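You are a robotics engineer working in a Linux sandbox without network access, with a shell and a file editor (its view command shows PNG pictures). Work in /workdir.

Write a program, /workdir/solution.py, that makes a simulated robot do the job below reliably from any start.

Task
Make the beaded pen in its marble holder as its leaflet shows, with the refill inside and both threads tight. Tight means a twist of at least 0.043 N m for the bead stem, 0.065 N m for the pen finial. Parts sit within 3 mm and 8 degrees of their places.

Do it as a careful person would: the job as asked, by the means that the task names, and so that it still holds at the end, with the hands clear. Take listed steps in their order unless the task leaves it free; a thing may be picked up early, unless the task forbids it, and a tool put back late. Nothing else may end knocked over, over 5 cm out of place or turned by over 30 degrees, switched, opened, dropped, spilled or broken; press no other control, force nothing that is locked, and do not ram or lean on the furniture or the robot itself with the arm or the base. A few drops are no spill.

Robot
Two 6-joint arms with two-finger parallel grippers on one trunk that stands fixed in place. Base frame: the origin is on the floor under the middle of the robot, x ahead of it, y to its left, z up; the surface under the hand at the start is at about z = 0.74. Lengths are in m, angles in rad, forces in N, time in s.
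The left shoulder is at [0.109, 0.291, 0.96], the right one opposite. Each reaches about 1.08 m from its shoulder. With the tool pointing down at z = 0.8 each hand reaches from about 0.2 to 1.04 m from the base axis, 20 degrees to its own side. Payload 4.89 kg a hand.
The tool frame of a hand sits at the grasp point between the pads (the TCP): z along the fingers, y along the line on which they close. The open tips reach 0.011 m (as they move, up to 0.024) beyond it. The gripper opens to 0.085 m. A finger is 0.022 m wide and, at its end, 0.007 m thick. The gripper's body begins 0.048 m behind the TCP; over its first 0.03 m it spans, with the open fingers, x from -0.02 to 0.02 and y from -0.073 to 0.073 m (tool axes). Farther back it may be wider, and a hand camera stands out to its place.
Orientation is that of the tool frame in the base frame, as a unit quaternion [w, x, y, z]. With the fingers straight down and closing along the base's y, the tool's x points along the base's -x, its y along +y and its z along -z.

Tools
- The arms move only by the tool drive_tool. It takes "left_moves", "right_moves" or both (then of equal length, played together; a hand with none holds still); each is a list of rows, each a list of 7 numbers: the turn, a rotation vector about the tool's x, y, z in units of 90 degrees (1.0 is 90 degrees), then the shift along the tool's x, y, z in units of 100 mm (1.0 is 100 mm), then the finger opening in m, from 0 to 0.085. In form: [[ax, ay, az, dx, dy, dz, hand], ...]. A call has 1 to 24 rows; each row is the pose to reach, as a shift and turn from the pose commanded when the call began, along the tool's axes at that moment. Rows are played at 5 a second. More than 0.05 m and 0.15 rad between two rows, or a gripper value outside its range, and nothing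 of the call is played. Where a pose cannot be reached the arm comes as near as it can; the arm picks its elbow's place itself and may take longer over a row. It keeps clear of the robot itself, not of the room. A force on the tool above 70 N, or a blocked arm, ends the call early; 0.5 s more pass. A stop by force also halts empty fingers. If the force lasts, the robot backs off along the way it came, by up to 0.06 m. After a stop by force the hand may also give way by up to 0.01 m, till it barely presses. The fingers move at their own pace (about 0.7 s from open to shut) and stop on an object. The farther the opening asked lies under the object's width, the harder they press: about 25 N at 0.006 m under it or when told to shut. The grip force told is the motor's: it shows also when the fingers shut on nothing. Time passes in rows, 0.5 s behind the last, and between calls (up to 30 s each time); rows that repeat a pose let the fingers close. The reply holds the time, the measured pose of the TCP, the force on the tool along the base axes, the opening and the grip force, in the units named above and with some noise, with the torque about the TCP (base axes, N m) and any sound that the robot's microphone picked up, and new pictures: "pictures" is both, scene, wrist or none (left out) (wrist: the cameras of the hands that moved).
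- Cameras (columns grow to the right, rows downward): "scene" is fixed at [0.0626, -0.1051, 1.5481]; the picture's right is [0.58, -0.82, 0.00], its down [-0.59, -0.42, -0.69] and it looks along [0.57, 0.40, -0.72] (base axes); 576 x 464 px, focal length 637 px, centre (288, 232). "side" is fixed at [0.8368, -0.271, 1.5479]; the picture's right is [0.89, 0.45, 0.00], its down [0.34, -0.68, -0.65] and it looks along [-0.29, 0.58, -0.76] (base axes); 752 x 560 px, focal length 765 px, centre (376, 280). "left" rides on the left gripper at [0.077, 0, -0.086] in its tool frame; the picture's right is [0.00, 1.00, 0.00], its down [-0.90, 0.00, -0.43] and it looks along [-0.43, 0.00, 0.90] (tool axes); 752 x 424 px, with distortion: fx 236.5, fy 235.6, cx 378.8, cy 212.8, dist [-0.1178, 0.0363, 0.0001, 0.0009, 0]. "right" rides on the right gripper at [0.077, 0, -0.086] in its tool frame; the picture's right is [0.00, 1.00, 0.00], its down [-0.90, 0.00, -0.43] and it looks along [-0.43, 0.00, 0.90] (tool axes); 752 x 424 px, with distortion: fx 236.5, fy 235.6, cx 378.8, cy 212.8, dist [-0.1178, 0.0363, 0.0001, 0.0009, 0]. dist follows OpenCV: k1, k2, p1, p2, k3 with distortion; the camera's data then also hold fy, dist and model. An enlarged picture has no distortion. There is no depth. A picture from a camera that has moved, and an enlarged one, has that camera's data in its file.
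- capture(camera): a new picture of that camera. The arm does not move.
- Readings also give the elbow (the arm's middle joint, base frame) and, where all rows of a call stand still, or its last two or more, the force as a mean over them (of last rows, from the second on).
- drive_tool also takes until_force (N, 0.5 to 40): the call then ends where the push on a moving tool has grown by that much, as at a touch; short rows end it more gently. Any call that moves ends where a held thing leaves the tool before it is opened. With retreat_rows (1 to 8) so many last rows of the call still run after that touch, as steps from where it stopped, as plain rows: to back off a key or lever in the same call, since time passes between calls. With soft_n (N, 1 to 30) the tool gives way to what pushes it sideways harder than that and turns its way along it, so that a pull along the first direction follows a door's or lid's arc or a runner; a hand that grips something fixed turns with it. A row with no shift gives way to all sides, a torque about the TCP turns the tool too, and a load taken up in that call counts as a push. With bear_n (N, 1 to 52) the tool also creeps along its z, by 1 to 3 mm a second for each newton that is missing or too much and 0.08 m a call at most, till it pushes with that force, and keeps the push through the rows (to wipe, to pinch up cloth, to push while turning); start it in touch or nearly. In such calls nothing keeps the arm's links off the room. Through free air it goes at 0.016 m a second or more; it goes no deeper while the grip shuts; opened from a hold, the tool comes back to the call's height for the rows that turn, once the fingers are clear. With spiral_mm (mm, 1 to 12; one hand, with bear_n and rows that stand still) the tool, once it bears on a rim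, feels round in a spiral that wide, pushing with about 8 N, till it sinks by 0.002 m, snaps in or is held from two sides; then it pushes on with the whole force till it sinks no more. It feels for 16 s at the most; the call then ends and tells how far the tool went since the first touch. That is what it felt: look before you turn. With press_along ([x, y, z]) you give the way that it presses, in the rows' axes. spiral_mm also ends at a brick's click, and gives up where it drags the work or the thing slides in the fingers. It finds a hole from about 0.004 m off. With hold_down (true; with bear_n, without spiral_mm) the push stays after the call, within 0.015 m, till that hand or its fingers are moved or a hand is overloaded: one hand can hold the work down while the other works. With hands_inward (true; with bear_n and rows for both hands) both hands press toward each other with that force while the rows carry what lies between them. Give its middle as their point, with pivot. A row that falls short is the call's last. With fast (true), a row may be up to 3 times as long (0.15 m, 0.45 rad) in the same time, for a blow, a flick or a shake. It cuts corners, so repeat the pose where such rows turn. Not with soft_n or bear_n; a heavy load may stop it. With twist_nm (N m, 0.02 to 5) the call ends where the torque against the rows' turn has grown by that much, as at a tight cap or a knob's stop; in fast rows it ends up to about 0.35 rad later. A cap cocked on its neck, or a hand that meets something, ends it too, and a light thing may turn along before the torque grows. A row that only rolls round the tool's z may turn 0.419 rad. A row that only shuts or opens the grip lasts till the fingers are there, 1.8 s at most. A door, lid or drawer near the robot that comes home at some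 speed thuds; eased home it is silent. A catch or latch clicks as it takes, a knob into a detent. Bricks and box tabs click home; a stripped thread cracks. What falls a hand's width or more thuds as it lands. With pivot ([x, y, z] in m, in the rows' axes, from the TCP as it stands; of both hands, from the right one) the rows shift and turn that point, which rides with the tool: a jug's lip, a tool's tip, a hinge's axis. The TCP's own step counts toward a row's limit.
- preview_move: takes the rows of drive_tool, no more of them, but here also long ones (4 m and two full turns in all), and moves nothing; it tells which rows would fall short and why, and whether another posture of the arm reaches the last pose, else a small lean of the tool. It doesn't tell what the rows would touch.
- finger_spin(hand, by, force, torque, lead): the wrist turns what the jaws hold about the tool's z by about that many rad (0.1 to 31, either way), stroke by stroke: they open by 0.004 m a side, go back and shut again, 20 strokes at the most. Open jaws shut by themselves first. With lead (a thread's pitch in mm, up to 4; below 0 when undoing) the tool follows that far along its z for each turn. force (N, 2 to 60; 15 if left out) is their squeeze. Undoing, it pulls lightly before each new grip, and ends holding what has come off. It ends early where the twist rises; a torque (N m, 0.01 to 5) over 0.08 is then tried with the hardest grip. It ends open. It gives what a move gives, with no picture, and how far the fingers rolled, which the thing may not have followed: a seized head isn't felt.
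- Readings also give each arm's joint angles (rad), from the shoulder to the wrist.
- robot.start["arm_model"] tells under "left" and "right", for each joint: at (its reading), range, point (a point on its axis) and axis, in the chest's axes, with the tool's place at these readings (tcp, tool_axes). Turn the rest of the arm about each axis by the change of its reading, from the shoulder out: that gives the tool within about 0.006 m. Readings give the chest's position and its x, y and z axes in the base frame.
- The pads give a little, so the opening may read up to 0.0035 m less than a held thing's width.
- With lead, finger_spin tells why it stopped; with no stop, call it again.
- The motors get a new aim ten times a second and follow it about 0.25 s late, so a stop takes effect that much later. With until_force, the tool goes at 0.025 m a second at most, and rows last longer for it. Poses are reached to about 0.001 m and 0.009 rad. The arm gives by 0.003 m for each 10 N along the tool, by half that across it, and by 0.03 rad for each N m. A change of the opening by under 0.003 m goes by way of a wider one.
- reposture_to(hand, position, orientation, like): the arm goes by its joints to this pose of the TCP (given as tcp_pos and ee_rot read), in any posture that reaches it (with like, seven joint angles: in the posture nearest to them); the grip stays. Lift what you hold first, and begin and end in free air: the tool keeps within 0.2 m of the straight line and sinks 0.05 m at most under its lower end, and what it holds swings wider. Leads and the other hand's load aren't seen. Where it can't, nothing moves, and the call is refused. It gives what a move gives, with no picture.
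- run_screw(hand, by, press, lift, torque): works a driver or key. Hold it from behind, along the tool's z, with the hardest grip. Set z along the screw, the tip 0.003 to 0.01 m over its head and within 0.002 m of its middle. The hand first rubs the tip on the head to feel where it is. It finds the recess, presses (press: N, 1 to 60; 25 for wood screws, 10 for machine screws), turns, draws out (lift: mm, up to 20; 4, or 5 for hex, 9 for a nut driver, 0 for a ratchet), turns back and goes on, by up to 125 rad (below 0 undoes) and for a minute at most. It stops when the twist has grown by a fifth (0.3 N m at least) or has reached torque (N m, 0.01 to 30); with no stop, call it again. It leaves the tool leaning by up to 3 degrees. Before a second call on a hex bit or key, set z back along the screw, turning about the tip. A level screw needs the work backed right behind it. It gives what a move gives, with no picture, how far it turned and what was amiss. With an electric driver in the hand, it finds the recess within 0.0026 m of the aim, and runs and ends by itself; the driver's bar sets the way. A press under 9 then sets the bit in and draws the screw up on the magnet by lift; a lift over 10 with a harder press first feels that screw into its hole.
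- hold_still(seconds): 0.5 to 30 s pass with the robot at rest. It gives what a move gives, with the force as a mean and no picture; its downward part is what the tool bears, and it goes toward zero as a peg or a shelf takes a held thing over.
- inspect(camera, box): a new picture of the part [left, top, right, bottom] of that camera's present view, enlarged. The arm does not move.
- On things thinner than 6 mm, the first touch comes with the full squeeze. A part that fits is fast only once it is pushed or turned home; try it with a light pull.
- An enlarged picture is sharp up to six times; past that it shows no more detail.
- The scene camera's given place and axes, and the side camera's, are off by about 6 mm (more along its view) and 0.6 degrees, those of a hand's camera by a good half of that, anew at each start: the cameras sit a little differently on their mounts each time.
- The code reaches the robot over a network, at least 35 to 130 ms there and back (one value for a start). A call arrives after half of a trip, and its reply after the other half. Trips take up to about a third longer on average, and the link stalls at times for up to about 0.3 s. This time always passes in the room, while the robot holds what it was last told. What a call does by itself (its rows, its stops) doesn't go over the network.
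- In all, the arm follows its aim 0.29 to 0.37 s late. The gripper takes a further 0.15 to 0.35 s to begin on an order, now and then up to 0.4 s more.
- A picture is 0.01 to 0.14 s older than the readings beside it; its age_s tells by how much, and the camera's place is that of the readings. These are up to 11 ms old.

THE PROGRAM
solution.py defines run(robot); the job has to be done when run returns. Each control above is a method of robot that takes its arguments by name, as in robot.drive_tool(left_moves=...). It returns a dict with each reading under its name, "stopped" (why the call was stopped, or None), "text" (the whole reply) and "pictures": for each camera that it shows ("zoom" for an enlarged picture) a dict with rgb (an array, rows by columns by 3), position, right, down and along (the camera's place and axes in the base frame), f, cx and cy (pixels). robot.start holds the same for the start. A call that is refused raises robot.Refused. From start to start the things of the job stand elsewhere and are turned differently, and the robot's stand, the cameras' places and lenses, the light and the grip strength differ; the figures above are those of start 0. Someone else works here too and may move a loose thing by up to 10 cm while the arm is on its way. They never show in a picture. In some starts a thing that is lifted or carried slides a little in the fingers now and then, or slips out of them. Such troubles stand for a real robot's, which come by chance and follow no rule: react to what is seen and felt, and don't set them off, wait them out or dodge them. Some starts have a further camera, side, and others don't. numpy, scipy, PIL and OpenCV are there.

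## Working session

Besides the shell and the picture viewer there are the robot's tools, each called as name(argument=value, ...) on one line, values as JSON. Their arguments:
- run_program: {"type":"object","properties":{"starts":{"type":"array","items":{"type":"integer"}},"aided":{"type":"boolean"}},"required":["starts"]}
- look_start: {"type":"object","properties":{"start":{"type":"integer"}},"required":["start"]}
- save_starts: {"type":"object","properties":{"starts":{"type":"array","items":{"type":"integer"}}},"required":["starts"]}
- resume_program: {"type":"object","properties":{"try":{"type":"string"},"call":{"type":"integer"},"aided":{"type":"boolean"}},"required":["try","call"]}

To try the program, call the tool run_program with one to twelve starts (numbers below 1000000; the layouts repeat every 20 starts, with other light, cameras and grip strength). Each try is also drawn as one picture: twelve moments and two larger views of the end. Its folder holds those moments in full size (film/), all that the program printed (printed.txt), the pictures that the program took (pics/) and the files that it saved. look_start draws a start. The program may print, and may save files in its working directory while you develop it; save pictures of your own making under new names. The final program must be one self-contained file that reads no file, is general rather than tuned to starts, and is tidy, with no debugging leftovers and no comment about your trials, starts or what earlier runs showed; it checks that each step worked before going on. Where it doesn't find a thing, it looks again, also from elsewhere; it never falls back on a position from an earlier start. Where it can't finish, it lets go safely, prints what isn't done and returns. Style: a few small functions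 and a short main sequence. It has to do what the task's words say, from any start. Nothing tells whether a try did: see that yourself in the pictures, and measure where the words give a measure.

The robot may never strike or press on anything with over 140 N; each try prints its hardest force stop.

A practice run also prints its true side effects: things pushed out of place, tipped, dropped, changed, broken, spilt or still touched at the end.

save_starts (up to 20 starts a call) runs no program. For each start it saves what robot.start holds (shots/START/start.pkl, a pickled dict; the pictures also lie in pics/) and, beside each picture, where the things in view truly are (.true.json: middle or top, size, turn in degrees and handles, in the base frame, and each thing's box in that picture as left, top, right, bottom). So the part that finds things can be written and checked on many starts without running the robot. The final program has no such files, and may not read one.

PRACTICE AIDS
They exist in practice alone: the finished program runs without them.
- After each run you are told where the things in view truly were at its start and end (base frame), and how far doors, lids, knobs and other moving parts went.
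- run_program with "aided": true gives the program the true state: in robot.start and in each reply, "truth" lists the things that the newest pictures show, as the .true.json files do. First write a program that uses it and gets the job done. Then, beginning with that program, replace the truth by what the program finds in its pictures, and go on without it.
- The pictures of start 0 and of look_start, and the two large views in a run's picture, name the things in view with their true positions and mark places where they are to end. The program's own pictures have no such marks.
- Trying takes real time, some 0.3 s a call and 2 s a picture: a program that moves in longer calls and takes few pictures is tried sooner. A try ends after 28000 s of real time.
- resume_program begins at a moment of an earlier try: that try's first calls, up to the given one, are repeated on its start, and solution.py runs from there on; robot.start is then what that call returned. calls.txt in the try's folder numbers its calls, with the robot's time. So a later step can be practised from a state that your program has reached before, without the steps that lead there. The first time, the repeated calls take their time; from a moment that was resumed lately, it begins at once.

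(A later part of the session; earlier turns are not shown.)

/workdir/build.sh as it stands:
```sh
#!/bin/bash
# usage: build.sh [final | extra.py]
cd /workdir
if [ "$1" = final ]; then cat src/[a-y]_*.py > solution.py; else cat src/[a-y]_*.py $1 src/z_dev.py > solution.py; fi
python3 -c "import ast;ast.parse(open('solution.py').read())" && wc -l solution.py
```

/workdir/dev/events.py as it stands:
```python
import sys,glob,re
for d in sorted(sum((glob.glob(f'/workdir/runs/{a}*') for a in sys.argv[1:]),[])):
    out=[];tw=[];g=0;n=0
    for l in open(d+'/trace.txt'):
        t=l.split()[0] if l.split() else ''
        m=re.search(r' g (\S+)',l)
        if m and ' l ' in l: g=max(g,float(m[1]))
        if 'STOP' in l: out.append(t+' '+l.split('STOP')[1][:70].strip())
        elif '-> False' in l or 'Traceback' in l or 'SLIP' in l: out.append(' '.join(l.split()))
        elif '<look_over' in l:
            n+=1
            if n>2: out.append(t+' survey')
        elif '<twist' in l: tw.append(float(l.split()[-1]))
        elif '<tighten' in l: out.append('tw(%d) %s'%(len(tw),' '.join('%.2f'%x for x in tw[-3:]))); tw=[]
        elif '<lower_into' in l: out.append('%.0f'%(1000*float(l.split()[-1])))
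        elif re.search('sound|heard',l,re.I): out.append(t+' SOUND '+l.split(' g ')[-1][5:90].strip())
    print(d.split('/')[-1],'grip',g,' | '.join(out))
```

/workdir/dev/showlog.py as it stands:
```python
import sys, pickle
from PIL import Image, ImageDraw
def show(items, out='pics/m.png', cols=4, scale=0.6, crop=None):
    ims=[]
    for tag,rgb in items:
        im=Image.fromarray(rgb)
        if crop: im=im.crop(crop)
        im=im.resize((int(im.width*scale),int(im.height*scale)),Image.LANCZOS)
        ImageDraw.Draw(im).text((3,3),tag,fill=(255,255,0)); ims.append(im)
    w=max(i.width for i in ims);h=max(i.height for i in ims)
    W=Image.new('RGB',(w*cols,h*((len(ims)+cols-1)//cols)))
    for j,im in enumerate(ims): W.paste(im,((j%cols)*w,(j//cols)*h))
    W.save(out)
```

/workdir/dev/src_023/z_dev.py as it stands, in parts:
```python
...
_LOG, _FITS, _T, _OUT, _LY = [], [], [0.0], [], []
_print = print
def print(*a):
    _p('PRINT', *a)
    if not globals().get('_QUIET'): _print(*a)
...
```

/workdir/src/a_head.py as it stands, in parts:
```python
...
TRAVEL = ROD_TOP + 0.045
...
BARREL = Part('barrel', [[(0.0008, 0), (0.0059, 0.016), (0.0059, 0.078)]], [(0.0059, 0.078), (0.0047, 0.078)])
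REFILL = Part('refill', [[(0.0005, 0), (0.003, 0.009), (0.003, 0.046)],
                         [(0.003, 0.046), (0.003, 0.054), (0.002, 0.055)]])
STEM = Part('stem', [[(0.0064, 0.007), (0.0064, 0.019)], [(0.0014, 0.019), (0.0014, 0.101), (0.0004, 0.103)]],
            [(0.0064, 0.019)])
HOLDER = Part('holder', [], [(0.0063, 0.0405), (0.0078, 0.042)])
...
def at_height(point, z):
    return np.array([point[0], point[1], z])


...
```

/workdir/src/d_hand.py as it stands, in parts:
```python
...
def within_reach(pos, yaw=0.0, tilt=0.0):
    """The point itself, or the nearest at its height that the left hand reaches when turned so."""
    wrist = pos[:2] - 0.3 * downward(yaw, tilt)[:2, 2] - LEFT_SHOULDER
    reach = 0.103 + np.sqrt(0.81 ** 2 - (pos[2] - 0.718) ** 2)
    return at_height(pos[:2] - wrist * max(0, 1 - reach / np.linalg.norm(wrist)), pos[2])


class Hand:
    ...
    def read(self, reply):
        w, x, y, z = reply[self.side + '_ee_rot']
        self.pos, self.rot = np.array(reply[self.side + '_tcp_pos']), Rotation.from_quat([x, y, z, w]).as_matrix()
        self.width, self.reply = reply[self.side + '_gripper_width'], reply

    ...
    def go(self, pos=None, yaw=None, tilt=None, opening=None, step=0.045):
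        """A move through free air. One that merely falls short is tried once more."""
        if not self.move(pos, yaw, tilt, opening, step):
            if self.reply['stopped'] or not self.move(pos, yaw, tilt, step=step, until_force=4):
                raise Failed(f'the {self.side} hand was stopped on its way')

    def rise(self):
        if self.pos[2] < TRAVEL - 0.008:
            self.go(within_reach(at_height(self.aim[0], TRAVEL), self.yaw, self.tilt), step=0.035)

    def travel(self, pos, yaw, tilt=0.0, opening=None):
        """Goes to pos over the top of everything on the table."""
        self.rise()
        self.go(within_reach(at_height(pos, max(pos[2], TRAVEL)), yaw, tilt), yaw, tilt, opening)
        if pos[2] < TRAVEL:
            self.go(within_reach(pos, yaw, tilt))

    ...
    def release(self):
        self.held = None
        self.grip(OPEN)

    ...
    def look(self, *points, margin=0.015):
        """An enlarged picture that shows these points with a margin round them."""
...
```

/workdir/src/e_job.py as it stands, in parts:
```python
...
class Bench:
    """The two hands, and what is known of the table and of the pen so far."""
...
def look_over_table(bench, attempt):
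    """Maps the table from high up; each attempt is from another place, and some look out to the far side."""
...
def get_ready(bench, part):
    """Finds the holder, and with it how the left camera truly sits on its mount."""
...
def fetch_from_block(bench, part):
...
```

```bash
cd /workdir; python3 dev/events.py 032 | cut -c1-420; L=$(grep -n "not seen on the stem" runs/032_start433/trace.txt | head -1 | cut -d: -f1); sed -n "$((L-14)),$((L+50))p" runs/032_start433/trace.txt | cut -c1-260
```

```text
032_start412 grip 32.8 36 | 37 | 4 | tw(7) 0.05 0.06 0.12 | 69 | 69 | 65 | 53 | 37 | 25 | 15 | 2 | tw(3) 0.09 0.11 0.10
032_start413 grip 30.6 36 | 37 | 4 | tw(9) 0.06 0.09 0.09 | 69 | 68 | 65 | 53 | 37 | 25 | 15 | 2 | tw(9) 0.12 0.09 0.09
032_start414 grip 39.4 36 | 36 | 4 | tw(8) 0.05 0.07 0.15 | 67 | 67 | 64 | 54 | 37 | 26 | 15 | 2 | tw(7) 0.11 0.08 0.10
032_start415 grip 28.5 36 | 37 | 4 | tw(8) 0.09 0.04 0.09 | 68 | 68 | 65 | 53 | 38 | 24 | 15 | 2 | tw(14) 0.09 0.09 0.14
032_start416 grip 22.5 36 | 37 | 4 | tw(7) 0.07 0.09 0.06 | 68 | 254.7 survey | 68 | 65 | 53 | 37 | 26 | 15 | 2 | tw(6) 0.08 0.09 0.10
032_start417 grip 23.7 36 | 37 | 4 | tw(10) 0.06 0.07 0.08 | 67 | 68 | 65 | 54 | 37 | 24 | 15 | 2 | tw(12) 0.09 0.09 0.10 | 723.3 survey
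032_start418 grip 40.6 14 | 36 | 36 | 127.7 stopped in row 2 (left hand): the held thing left the tool; the comma | 130.9 survey | 4 | tw(3) 0.08 0.08 0.08 | 69 | 70 | 66 | 52 | 404.1 survey | 37 | 23 | 16 | 2 | tw(3) 0.15 0.16 0.16
032_start419 grip 22.4 35 | 38 | 4 | tw(7) 0.06 0.09 0.08 | 69 | 67 | 66 | 53 | 37 | 401.0 survey | 25 | 15 | 2 | tw(3) 0.10 0.13 0.10
032_start422 grip 34.7 36 | 37 | 4 | tw(8) 0.10 0.07 0.06 | 70 | 68 | 294.1 survey | 64 | 52 | 37 | 404.0 survey | 417.6 survey | 25 | 14 | 2 | tw(14) 0.10 0.10 0.12
032_start433 grip 24.5 36 | 37 | 4 | tw(8) 0.07 0.08 0.09 | 69 | 68 | 66 | 53 | 37 | 26 | 437.3 SOUND heard: thud | 445.7 survey | 496.8 survey | 546.8 survey | 595.1 survey | 646.7 survey | 691.8 <do brass bead -> False
032_start436 grip 23.8 36 | 36 | 4 | tw(9) 0.05 0.09 0.08 | 67 | 69 | 64 | 53 | 36 | 25 | 15 | 2 | tw(3) 0.12 0.08 0.10
032_start442 grip 43.4 36 | 37 | 4 | tw(6) 0.07 0.08 0.11 | 68 | 67 | 65 | 53 | 37 | 371.7 survey | 384.0 survey | 25 | 15 | 2 | tw(3) 0.20 0.17 0.20
 421.2 <best_grip brass bead -> [0.75, 0.0, 0.0]
 422.9    #260 drive l 1 [803.3 229.6 966.6] F [0.0, -0.1, 0.3] Tz -0.01 0.02 w 0.0303 g 0.0 
 430.7    #261 drive l 4 [804.6 228.  791.7] F [-1.5, -0.4, -0.1] Tz 0.02 -0.03 w 0.0303 g 0.1 
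 430.7 FIT 80 pic [62] brass bead score 0.81 moved [0.  0.1 0. ] foot [803.2 229.4 740. ] top [803.2 229.4 748. ] lean 0.0
 432.7    #263 drive l 4 [801.5 229.9 765.5] F [0.4, -0.6, -0.1] Tz -0.03 0.02 w 0.0303 g 0.0 
 434.1    #264 drive l 1 [801.4 229.9 765.4] F [0.3, 0.2, 0.5] Tz -0.02 -0.02 w 0.012 g 23.8 
 435.5    #265 drive l 3 [801.9 230.1 800.2] F [0.7, 0.1, 0.9] Tz -0.01 0.01 w 0.012 g 23.0 
 435.5 <take brass bead -> True
 437.3    #266 drive l 5 [801.4 230.5 962.6] F [-0.5, -0.9, 0.8] Tz -0.01 0.0 w 0.0002 g 17.3  heard: thud
 438.6    #267 drive l 1 [801.5 230.5 962.7] F [-0.6, -0.1, -0.8] Tz 0.0 -0.02 w 0.0297 g 0.0 
 439.8    #268 drive l 2 [736.1 231.3 964.4] F [-0.8, 0.3, 0.4] Tz 0.0 0.0 w 0.0297 g 0.0 
 439.8 FIT 81 pic [63] brass bead score 0.51 moved [ 0.3 -2.8  0. ] foot [735.6 227.2 740. ] top [735.9 230.5 912. ] lean 1.1
 442.9    #270 drive l 10 [735.9 229.4 966.6] F [0.2, 0.4, 0.4] Tz 0.02 -0.02 w 0.0297 g 0.0 
 442.9 FIT 82 pic [64] brass bead score 0.42 moved [-0.3 -1.5  0. ] foot [735.  228.4 740. ] top [735.7 234.  911.9] lean 1.9
 442.9 PRINT Trouble with the brass bead: it is not seen on the stem.
 444.2    #272 drive l 1 [735.9 229.4 966.6] F [-0.7, 0.1, -0.1] Tz -0.02 0.0 w 0.0297 g 0.0 
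 444.2 <let_go -> 
 445.7    #273 drive l 4 [ 764.5  250.3 1113. ] F [0.2, 0.1, -0.5] Tz -0.01 -0.02 w 0.0297 g 0.0 
 445.7 <look_over_table -> 
 452.1    #275 drive l 4 [734.2 231.8 966.5] F [-0.1, 0.4, 0.9] Tz 0.05 -0.02 w 0.0297 g 0.1 
 452.1 FIT 83 pic [66] holder score 0.60 moved [0.5 0.3 0. ] foot [735.4 230.  740. ] top [735.4 230.  782. ] lean 0.0
 452.1 <best_grip brass bead -> [0.0, 0.0, 0.0]
 454.6    #277 drive l 6 [830.5   6.4 960.4] F [-0.3, 0.1, -0.4] Tz 0.02 0.0 w 0.0297 g 0.0 
 454.6 FIT 84 pic [67] brass bead score 0.64 moved [-0.5 -2.1  0. ] foot [851.4  -8.3 740. ] top [851.4  -8.3 748. ] lean 0.0
 454.6 LYING score 0.84 middle [850.8  -7.7 746.4] heading -2.36
 454.6 <best_grip brass bead -> [0.785, 0.0, -0.007]
 459.5    #279 drive l 7 [826.4  -4.6 964.5] F [0.2, -0.4, 0.1] Tz 0.0 -0.04 w 0.0297 g 0.1 
 467.3    #280 drive l 4 [846.9 -17.5 790.5] F [-0.5, 0.1, 0.0] Tz 0.02 -0.01 w 0.0297 g 0.1 
 467.3 FIT 85 pic [68] brass bead score 0.59 moved [0.8 0.9 0. ] foot [851.6  -6.8 740. ] top [851.6  -6.8 748. ] lean 0.0
 467.3 LYING score 0.84 middle [850.8  -7.6 746.4] heading -2.36
 474.0    #282 drive l 4 [846.  -12.8 766.8] F [-0.6, 0.2, -0.3] Tz 0.0 -0.03 w 0.0297 g 0.0 
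 475.5    #283 drive l 1 [846.1 -12.7 767. ] F [-0.9, 0.5, -0.6] Tz 0.0 -0.02 w 0.0121 g 24.0 
 476.8    #284 drive l 3 [845.4 -12.  802.1] F [0.0, -0.6, -0.4] Tz -0.02 -0.02 w 0.0121 g 23.1 
 476.8 <take brass bead -> True
 478.7    #285 drive l 5 [828.7   0.4 966.3] F [0.1, 0.2, 0.3] Tz 0.01 0.04 w 0.0121 g 23.8 
 481.1    #286 drive l 13 [781.9  26.6 965.2] F [-0.4, -0.2, 0.4] Tz -0.01 0.02 w 0.0121 g 23.8 
 482.1    #287 drive l 20 [776.9  29.4 964.5] F [-0.7, 0.0, -0.1] Tz 0.0 0.0 w 0.0121 g 23.7 
 482.1 PRINT Trouble with the brass bead: the left hand was stopped on its way.
 484.4    #288 drive l 7 [825.7  -1.9 964.3] F [1.1, -0.8, -0.2] Tz 0.0 -0.02 w 0.0121 g 23.9 
 486.0    #289 drive l 4 [847.  -11.6 807.4] F [0.4, 0.2, -0.5] Tz 0.02 -0.02 w 0.0121 g 23.6 
 488.4    #290 drive l 8 [846.6 -14.3 773.5] F [-0.3, 0.4, -0.2] Tz -0.01 -0.02 w 0.0121 g 24.0 
 490.4    #291 drive l 6 [846.5 -11.9 767.5] F [0.5, -0.4, 0.4] Tz -0.01 0.0 w 0.0121 g 23.9 
 491.7    #292 drive l 1 [846.5 -11.9 767.5] F [0.1, 0.8, 0.0] Tz 0.02 -0.03 w 0.0303 g 0.0 
 493.7    #293 drive l 6 [825.8  -1.  967.6] F [0.0, 0.2, -0.1] Tz -0.01 -0.01 w 0.0299 g 0.0 
 494.6    #294 drive l 1 [825.9  -1.1 967.7] F [-0.5, -0.8, 0.5] Tz 0.01 0.01 w 0.0299 g 0.1 
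 494.6 <let_go -> 
 496.8    #295 drive l 7 [ 763.4  250.5 1113.7] F [0.2, 0.1, 0.5] Tz 0.02 -0.01 w 0.0299 g 0.1 
 496.8 <look_over_table -> 
 503.1    #297 drive l 4 [737.8 225.2 963.7] F [0.8, 0.9, -0.8] Tz -0.02 -0.04 w 0.0299 g 0.1 
 503.1 FIT 86 pic [70] holder score 0.61 moved [-0.2  0.   0. ] foot [735.4 229.9 740. ] top [735.4 229.9 782. ] lean 0.0
 503.1 <best_grip brass bead -> [0.0, 0.0, 0.0]
 505.8    #299 drive l 6 [829.4   5.9 964.5] F [-0.2, -0.3, 0.7] Tz -0.04 -0.03 w 0.0299 g 0.1 
 505.8 FIT 87 pic [71] brass bead score 0.62 moved [ 0.6 -2.1  0. ] foot [852.2  -8.2 740. ] top [852.2  -8.2 748. ] lean 0.0
 505.8 LYING score 0.83 middle [851.6  -7.4 746.4] heading -2.36
 505.8 <best_grip brass bead -> [0.785, 0.0, -0.007]
 509.8    #301 drive l 7 [826.5  -0.8 963.1] F [-0.8, 0.9, 0.0] Tz 0.02 0.02 w 0.0299 g 0.1 
 517.6    #302 drive l 4 [846.3 -10.4 789.5] F [0.4, 0.1, 0.0] Tz -0.02 -0.03 w 0.0299 g 0.0 
 517.6 FIT 88 pic [72] brass bead score 0.59 moved [0.7 0.9 0. ] foot [852.3  -6.6 740. ] top [852.3  -6.6 748. ] lean 0.0
 517.6 LYING score 0.84 middle [851.4  -7.3 746.4] heading -2.36
 523.8    #304 drive l 3 [846.3 -13.3 765.4] F [-0.6, -0.5, -0.8] Tz -0.01 0.02 w 0.0299 g 0.1 
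 525.3    #305 drive l 1 [846.4 -13.3 765.5] F [-1.3, 0.8, 1.3] Tz 0.02 0.01 w 0.0119 g 23.7 
 526.7    #306 drive l 3 [845.7 -11.8 800.4] F [0.6, 0.7, -0.2] Tz 0.02 0.02 w 0.0119 g 23.4 
 526.7 <take brass bead -> True
 528.6    #307 drive l 5 [824.3  -1.6 965.8] F [0.3, 1.1, -0.6] Tz -0.03 0.01 w 0.0119 g 23.6 
 530.9    #308 drive l 13 [776.4  29.3 963.4] F [0.0, 0.0, 0.0] Tz 0.0 -0.01 w 0.0119 g 23.7 
```

```bash
cd /workdir; ./build.sh final >/dev/null; python3 - <<'E'
import numpy as np, solution as S
a=np.array([.8287,.0004,.965,.785,0]); b=np.array([.655,.09,.965,-2.4,1.1])
for r in np.linspace(a,b,14): print(np.round(r,3), 'beyond reach by %.0f mm'%(1e3*np.linalg.norm(S.within_reach(r[:3],*r[3:])-r[:3])))
E
echo 417; L=$(grep -n "<do finial" runs/032_start417/trace.txt | head -1 | cut -d: -f1); tail -n +$L runs/032_start417/trace.txt | grep -E "FIT.*\[[0-9]+, [0-9]+\]|PRINT|holder" | cut -c1-170
echo 418; awk '$1>=118 && $1<=160' runs/032_start418/trace.txt | cut -c1-200
```

```text
[0.829 0.    0.965 0.785 0.   ] beyond reach by 1 mm
[0.815 0.007 0.965 0.54  0.085] beyond reach by 0 mm
[0.802 0.014 0.965 0.295 0.169] beyond reach by 7 mm
[0.789 0.021 0.965 0.05  0.254] beyond reach by 21 mm
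[ 0.775  0.028  0.965 -0.195  0.338] beyond reach by 37 mm
[ 0.762  0.035  0.965 -0.44   0.423] beyond reach by 49 mm
[ 0.749  0.042  0.965 -0.685  0.508] beyond reach by 55 mm
[ 0.735  0.049  0.965 -0.93   0.592] beyond reach by 51 mm
[ 0.722  0.056  0.965 -1.175  0.677] beyond reach by 36 mm
[ 0.708  0.062  0.965 -1.42   0.762] beyond reach by 8 mm
[ 0.695  0.069  0.965 -1.665  0.846] beyond reach by 0 mm
[ 0.682  0.076  0.965 -1.91   0.931] beyond reach by 0 mm
[ 0.668  0.083  0.965 -2.155  1.015] beyond reach by 0 mm
[ 0.655  0.09   0.965 -2.4    1.1  ] beyond reach by 0 mm
417
 614.5 FIT 91 pic [73, 74] finished pen score 0.69 moved [-4.2 -0.8  0.1] foot [581.  329.1 740.1] top [590.5 331.5 927.5] lean 3.0
 629.1 FIT 94 pic [75, 76] finished pen score 0.70 moved [-1.5  0.6 -0.1] foot [583.6 330.5 739.9] top [588.6 330.5 927.5] lean 1.5
 642.6 FIT 97 pic [77, 78] finished pen score 0.76 moved [-2.6  0.7  0.1] foot [582.6 330.6 740.1] top [581.2 330.  927.6] lean 0.5
 656.6 FIT 100 pic [79, 80] finished pen score 0.72 moved [-2.1 -0.8  0.2] foot [583.1 329.2 740.2] top [587.8 330.9 927.7] lean 1.5
 670.4 FIT 103 pic [81, 82] finished pen score 0.77 moved [-0.8  0.6  0.9] foot [584.3 330.5 740.9] top [581.  328.4 928.4] lean 1.2
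 683.8 FIT 106 pic [83, 84] finished pen score 0.70 moved [-1.9  1.7  0. ] foot [583.3 331.6 740. ] top [587.9 330.2 927.6] lean 1.5
 696.9 FIT 109 pic [85, 86] finished pen score 0.76 moved [-1.3  2.2  0.2] foot [583.8 332.1 740.2] top [582.5 328.9 927.7] lean 1.1
 709.6 FIT 112 pic [87, 88] finished pen score 0.69 moved [-1.7  0.3 -0.2] foot [583.5 330.2 739.8] top [588.1 330.3 927.3] lean 1.4
 718.1 PRINT Trouble with the finished pen: it keeps leaning.
 728.1 FIT 113 pic [90] holder score 0.53 moved [-0.1  0.4  0. ] foot [586.  329.3 740. ] top [586.  329.3 782. ] lean 0.0
 732.5 FIT 116 pic [91, 92] finished pen score 0.65 moved [-7.3 -0.6  0.5] foot [578.7 328.7 740.5] top [581.9 328.9 928. ] lean 1.0
 744.3 FIT 119 pic [93, 94] finished pen score 0.80 moved [-2.8  1.6  0.2] foot [583.2 330.9 740.2] top [587.  330.4 927.7] lean 1.2
 746.3 PRINT The pen is made.
 746.3 mount [   1.7  -34.3 -117.    -2.2   -4.5    3.1] holder [0.6 0.3 0.7]
418
 118.4    #74 drive l 2 [593.2 316.5 905.7] F [0.8, 0.1, 0.6] Tz -0.02 -0.02 w 0.0301 g 0.1 
 118.4 FIT 46 pic [22] stem score 0.83 moved [-0.2  0.3  0. ] foot [592.4 320.5 767. ] top [592.4 320.5 870. ] lean 0.0
 121.9    #76 drive l 2 [591.6 320.6 860. ] F [-0.1, 1.0, -0.4] Tz -0.04 0.01 w 0.0301 g 0.0 
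 121.9 FIT 47 pic [23] stem score 0.84 moved [-0.1  0.2  0. ] foot [592.3 320.7 767. ] top [592.3 320.7 870. ] lean 0.0
 123.3    #78 drive l 1 [592.  322.  860.4] F [0.2, 0.5, 0.7] Tz 0.03 0.02 w 0.0301 g 0.1 
 124.8    #79 drive l 1 [592.  321.9 860.3] F [0.8, -0.4, 0.3] Tz 0.02 0.01 w 0.0029 g 34.0 
 126.2    #80 drive l 3 [590.8 324.1 894.9] F [-0.5, 0.1, 0.0] Tz 0.01 0.01 w 0.0029 g 33.9 
 126.2 <take stem -> True
 127.7 STOP stopped in row 2 (left hand): the held thing left the tool; the commanded pose is now the measured one | ow: [0.0406, -0.411, 1.3857] ; left joints allow a turn about the tool's z of: [2.6
 127.7    #81 drive l 2 [590.2 326.  966.1] F [0.1, 0.4, 0.3] Tz -0.01 0.0 w 0.0001 g 32.0 stopped in row 2 (left hand): the held thing left the tool; 
 127.7 PRINT Trouble with the stem: it slipped out of the fingers.
 129.3    #82 drive l 1 [590.3 325.9 966. ] F [0.8, 0.0, 0.1] Tz 0.01 0.02 w 0.03 g 0.0 
 129.3 <let_go -> 
 130.9    #83 drive l 4 [ 662.7  249.7 1110.6] F [-0.7, -0.8, -0.5] Tz 0.01 0.04 w 0.03 g 0.0 
 130.9 <look_over_table -> 
 137.1    #85 drive l 4 [636.1 228.2 967. ] F [-0.1, 0.7, 0.0] Tz 0.05 0.0 w 0.03 g 0.0 
 137.1 FIT 48 pic [25] holder score 0.61 moved [-0.5  0.1  0. ] foot [634.7 229.1 740. ] top [634.7 229.1 782. ] lean 0.0
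 139.3    #87 drive l 3 [589.3 319.9 963. ] F [-0.3, 1.1, 0.4] Tz -0.01 0.03 w 0.03 g 0.1 
 140.5    #88 drive l 2 [589.9 320.6 908.8] F [-0.5, -0.1, 0.1] Tz -0.02 0.0 w 0.03 g 0.2 
 140.5 FIT 49 pic [26] stem score 0.83 moved [-0.5  0.6  0. ] foot [592.3 321.1 767. ] top [592.3 321.1 870. ] lean 0.0
 144.0    #90 drive l 2 [594.8 321.4 860.4] F [-0.3, 0.3, 0.5] Tz 0.02 -0.01 w 0.03 g 0.1 
 144.0 FIT 50 pic [27] stem score 0.84 moved [-0.   0.4  0. ] foot [592.3 321.4 767. ] top [592.3 321.4 870. ] lean 0.0
 145.3    #92 drive l 1 [593.9 320.8 860.5] F [-0.3, -0.1, -0.2] Tz -0.03 0.02 w 0.03 g 0.1 
 146.9    #93 drive l 1 [593.  320.6 860.6] F [-0.4, -0.1, 0.2] Tz 0.03 0.01 w 0.0027 g 34.5 
 148.2    #94 drive l 3 [593.3 320.1 894.7] F [-0.8, -0.5, 0.7] Tz -0.02 -0.04 w 0.0027 g 34.1 
 148.2 <take stem -> True
 149.4    #95 drive l 2 [590.9 319.7 962.8] F [-0.1, 0.0, -0.3] Tz -0.01 0.0 w 0.0027 g 34.5 
 154.2    #96 drive l 20 [636.9 229.5 964.3] F [-0.5, 0.4, -0.1] Tz -0.01 -0.01 w 0.0027 g 34.3 
 155.2    #97 drive l 1 [633.8 228.7 942.5] F [-0.2, 0.0, -0.5] Tz 0.01 -0.01 w 0.0027 g 34.4 
 155.2 FIT 51 pic [28] barrel score 0.92 moved [-1.3  0.6  0. ] foot [633.4 229.7 740. ] top [636.1 229.9 824. ] lean 1.8
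 158.0    #99 drive r 9 [563.8 146.6 864.7] F [-0.4, 0.1, -0.2] Tz -0.04 -0.05 w 0.0398 g 0.0 
 159.2    #100 drive r 2 [597.6 189.7 813.4] F [-0.7, 0.2, -0.2] Tz -0.02 -0.04 w 0.0398 g 0.0 
```

```bash
cd /workdir; cp -r src dev/src_032; python3 - <<'E'
p='src/d_hand.py'; s=open(p).read()
old='''        """Goes to pos over the top of everything on the table."""
        self.rise()
        self.go(within_reach(at_height(pos, max(pos[2], TRAVEL)), yaw, tilt), yaw, tilt, opening)
'''
new='''        """Goes to pos over the top of everything on the table. A tipped hand can't swing round, so it goes upright."""
        high = at_height(pos, max(pos[2], TRAVEL))
        self.rise()
        if max(self.tilt, tilt) > 0.5 and abs(yaw - self.yaw) > 0.1:
            self.go(tilt=min(self.tilt, 0.0))
            self.go(within_reach(high), yaw, 0.0)
        self.go(within_reach(high, yaw, tilt), yaw, tilt, opening)
'''
assert old in s; open(p,'w').write(s.replace(old,new))
E
head -5 dev/x[1-7].py | grep -v '^$' | head -50; grep -l "drop" dev/x*.py; cat dev/drops.py | head -40
```

```text
==> dev/x1.py <==
def _show(robot, tag=''):
    r = robot.inspect(camera='side', box=[370, 260, 470, 380])
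    print(tag, [(t['name'][-6:], t['centre'][2], t.get('yaw'), t.get('tilt')) for t in r['truth'] if any(k in t['name'] for k in ('finial', 'stem', 'barrel'))])
def _main(robot):
    b = Bench(robot); b.holder = np.array([0.6352, 0.2299, 0.74]); h = b.left; h.opening = 0.0; b.right.opening = 0.0
==> dev/x2.py <==
def _where(hand, name):
    v = hand.picture([250, 60, 510, 400])
    T = [t for t in v.truth if name in t['name']]
==> dev/x3.py <==
# deliberate drops
_QUIET = True
_DROP = []
==> dev/x4.py <==
def _measure(bench, tag):
    hand = bench.left
    part = raised(FINIAL, 0.913 - TABLE)
==> dev/x5.py <==
_QUIET = True
def _held_truth(bench, part):
    hand = bench.left; hand.rise()
==> dev/x6.py <==
_lean = lean_of_pen
_ROWS = []
def lean_of_pen(bench):
==> dev/x7.py <==
def leave_upright(bench):
    pass
def _push(bench, lean, way, p, slow=0.002):
dev/x3.py
import sys,glob,re
for d in sorted(sum((glob.glob(f'/workdir/runs/{a}*') for a in sys.argv[1:]),[])):
    out=[];on=False;last=''
    for l in open(d+'/trace.txt'):
        if 'DROP' in l: out.append('\n  %s %s z%.0f:'%(l.split()[0],l.split()[2],float(l.strip().strip(']').split()[-1]))); on=True
        if not on: continue
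        m=re.search(r'FIT (\d+) pic \S+ (\w+ bead|finial) score (\S+) moved.*foot \[\s*(\S+)\s+(\S+) .*truth \[(\S+), (\S+), (\S+)\] (\S+)',l)
        if m: last='#%s %s t%s'%(m[1],m[3],m[9]) if abs(float(m[4])-1000*float(m[6]))+abs(float(m[5])-1000*float(m[7]))<12 else '#%s ghost'%m[1]; fresh=True
        if 'LYING' in l: last+=' L'+l.split()[3]
        if '<best_grip' in l: g=l.split('->')[1].strip().replace(' ',''); pend=last
        if '<take' in l: out.append('(%s %s %s)'%(pend,g,l.split()[-1][0]))
        if '<set_aside' in l: out.append('aside')
        if '<lower_into' in l:
            out.append('%.0f'%(1000*float(l.split()[-1])))
        if 'PRINT' in l or 'STOP' in l: out.append(l.strip()[:70])
        if 'pen score' in l: pass
        if '<lower_into' in l and float(l.split()[-1])>0.007: on=False
    print(d.split('/')[-1],' '.join(out))
```

```bash
cd /workdir; cat dev/x3.py; cat dev/logs.py; python3 - <<'E'
import pickle
d=pickle.load(open('/workdir/shots/0/start.pkl','rb'))
print(d.keys())
import json
t=json.load(open('/workdir/shots/0/pics/000_scene.true.json'))
t=t if isinstance(t,list) else t.get('things',t)
for x in t:
    if any(k in x['name'] for k in ('stem','barrel','refill','block','holder')): print(x)
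E
```

```text
# deliberate drops
_QUIET = True
_DROP = []
_fetch_from_table = fetch_from_table
def fetch_from_table(bench, part):
    _fetch_from_table(bench, part)
    if _DROP:
        _DROP.pop(); hand = bench.left; mode = _RNG.random()
        if mode < 0.45:
            near = np.array([max(bench.holder[0] - 0.08, 0.52), bench.holder[1] - 0.14, TABLE])
            place = bench.survey.free_place(near, -downward(-2.0)[:, 0])
            hand.travel(at_height(place, TABLE + 0.05), _RNG.uniform(-2.4, -1.2), _RNG.uniform(0.8, 1.0))
        elif mode < 0.65:
            a = _RNG.uniform(-2.2, 2.2)
            hand.travel(at_height(bench.holder + _RNG.uniform(0.02, 0.05) * downward(a)[:, 0], TRAVEL), a, _RNG.uniform(-0.4, 0))
        else:
            a = _RNG.uniform(-1.5, 1.5)
            hand.travel(at_height(hand.aim[0], TRAVEL), a, -0.6)
        _p('DROP', part.name, hand.pos * 1000)
        hand.release()
        raise Slipped('dropped on purpose')
def _main(robot):
    global _RNG
    _RNG = np.random.default_rng(int(1e4 * sum(robot.start['left_tcp_pos'])))
    bench = Bench(robot); res = []
    for step, part in [(get_ready, HOLDER), (stand_barrel, BARREL), (screw_in_stem, STEM)]:
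        if not do(bench, step, part): return _print('failed', part.name)
    for step, part in [*((thread_bead, p) for p in BEADS), (screw_on_finial, FINIAL)]:
        _DROP[:] = [1] * (2 if part is FINIAL else int(_RNG.random() < 0.8)); n = len(_DROP); t = _T[0]
        if n:
            try:
                fetch_from_table(bench, part)
            except Failed as e:
                let_go(bench); find_holder(bench)
        for attempt in range(2 + (part is FINIAL)):
            try:
                if attempt: find_holder(bench)
                step(bench, part); ok = True; break
            except Failed as e:
                print(part.name, e); let_go(bench); ok = False
                if 'not found on' in str(e): break
        res.append('%s%s %s %.0fs' % (part.name[:3], '*' * n, 'ok' if ok else 'FAIL', _T[0] - t))
    _print(' | '.join(res))
import sys,pickle,time; sys.path.insert(0,'/workdir/dev')
exec(''.join(open('/workdir/src/'+f).read() for f in sorted(__import__('os').listdir('/workdir/src')) if f.endswith('.py') and f[0]<'z'))
from showlog import show
np.set_printoptions(precision=2,suppress=True,linewidth=190)
class Log:
    def __init__(self,run):
        import glob
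        self.dir=glob.glob(f'/workdir/runs/{run}*')[0]
        d=pickle.load(open(self.dir+'/log.pkl','rb')); self.pics,self.fits=d['pics'],d['fits']
    def view(self,n):
        l=self.pics[n]; p=dict(l['pic']); p['rgb']=cv2.imdecode(p['rgb'],1); v=View(p,l['pos'],l['rot'],l['mount']); v.truth=l['truth']; return v
    def refit(self,k,**kw):
        f=self.fits[k]; return locate([self.view(n) for n in f['views']],Part(*f['part']),Pose(*f['guess']),f['reach'],*f['a'],**{**f['k'],**kw})
    def drawn(self,k,pose=None,i=-1):
        f=self.fits[k]; v=self.view(f['views'][i])
        return ('%d %s %.2f'%(k,f['part'][0],f['score']),draw(v,Part(*f['part']),pose or Pose(*f['out']),f['a'][0] if f['a'] else 0))
def draw(v,part,pose,floor=0,img=None):
    img=v.rgb.copy() if img is None else img
    for p in v.project(outline(v,part,pose,floor)[0]): cv2.circle(img,tuple(np.round(p).astype(int).tolist()),1,(0,255,0),-1)
    return img
def logs(*names):
    import glob,os
    for d in sorted(sum((glob.glob(f'/workdir/runs/{a}*') for a in names),[])):
        if not os.path.exists(d+"/log.pkl"): continue
        L=Log.__new__(Log); x=pickle.load(open(d+'/log.pkl','rb')); L.pics,L.fits,L.dir,L.name=x['pics'],x['fits'],d,os.path.basename(d)
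        yield L
dict_keys(['stopped', 'text', 'time', 'left_tcp_pos', 'left_ee_rot', 'left_force', 'left_ft_torque', 'left_gripper_width', 'left_grasp_force', 'left_joint angles', 'left_elbow', 'right_tcp_pos', 'right_ee_rot', 'right_force', 'right_ft_torque', 'right_gripper_width', 'right_grasp_force', 'right_joint angles', 'right_elbow', 'chest position', 'chest axes', 'pictures', 'arm_model'])
{'name': 'pen barrel', 'centre': [0.691, 0.394, 0.783], 'size': [0.012, 0.012, 0.078], 'yaw': -74.0, 'tilt': 0, 'foot_top_z': [0.744, 0.822], 'box': [259, 180, 267, 206]}
{'name': 'ink refill', 'centre': [0.648, 0.382, 0.777], 'size': [0.006, 0.006, 0.055], 'yaw': -74.0, 'tilt': 0, 'foot_top_z': [0.75, 0.805], 'box': [252, 206, 257, 222]}
{'name': 'bead stem', 'centre': [0.605, 0.369, 0.818], 'size': [0.013, 0.013, 0.103], 'yaw': -74.0, 'tilt': 0, 'foot_top_z': [0.767, 0.87], 'box': [241, 196, 249, 240]}
{'name': 'pen parts block', 'centre': [0.648, 0.382, 0.757], 'size': [0.056, 0.144, 0.034], 'yaw': -74.0, 'tilt': 0, 'foot_top_z': [0.74, 0.774], 'box': [223, 189, 284, 267]}
```

```bash
cd /workdir; cat > dev/x10.py <<'E'


_QUIET = True
def _main(robot):
    rng = np.random.default_rng(int(1e4 * sum(robot.start['left_tcp_pos'])))
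    bench = Bench(robot); hand = bench.left
    get_ready(bench, HOLDER)
    for part in (BARREL, REFILL, STEM):
        fetch_from_block(bench, part)
        hand.rise()
        f = rng.uniform(0.15, 0.9)
        hand.travel(at_height(hand.pos + f * (bench.holder - hand.pos), TRAVEL), hand.yaw + rng.uniform(-1, 1), rng.uniform(-0.05, 0.05))
        hand.release()
    robot.hold_still(seconds=2)
    for k in range(3):
        look_over_table(bench, k)
    T = {t['name']: t for k in range(3) for t in _LOG[-1 - k]['truth']}
    for part in (BARREL, REFILL, STEM):
        for name, t in T.items():
            if part.name in name:
                c = np.array(t['centre'])
                hand.travel(at_height(c, TRAVEL), 0.0)
                hand.look(c, margin=0.07)
                _print(part.name, c, t['yaw'], t['tilt'], t['foot_top_z'])
E
./build.sh dev/x10.py
```

```text
1196 solution.py
```

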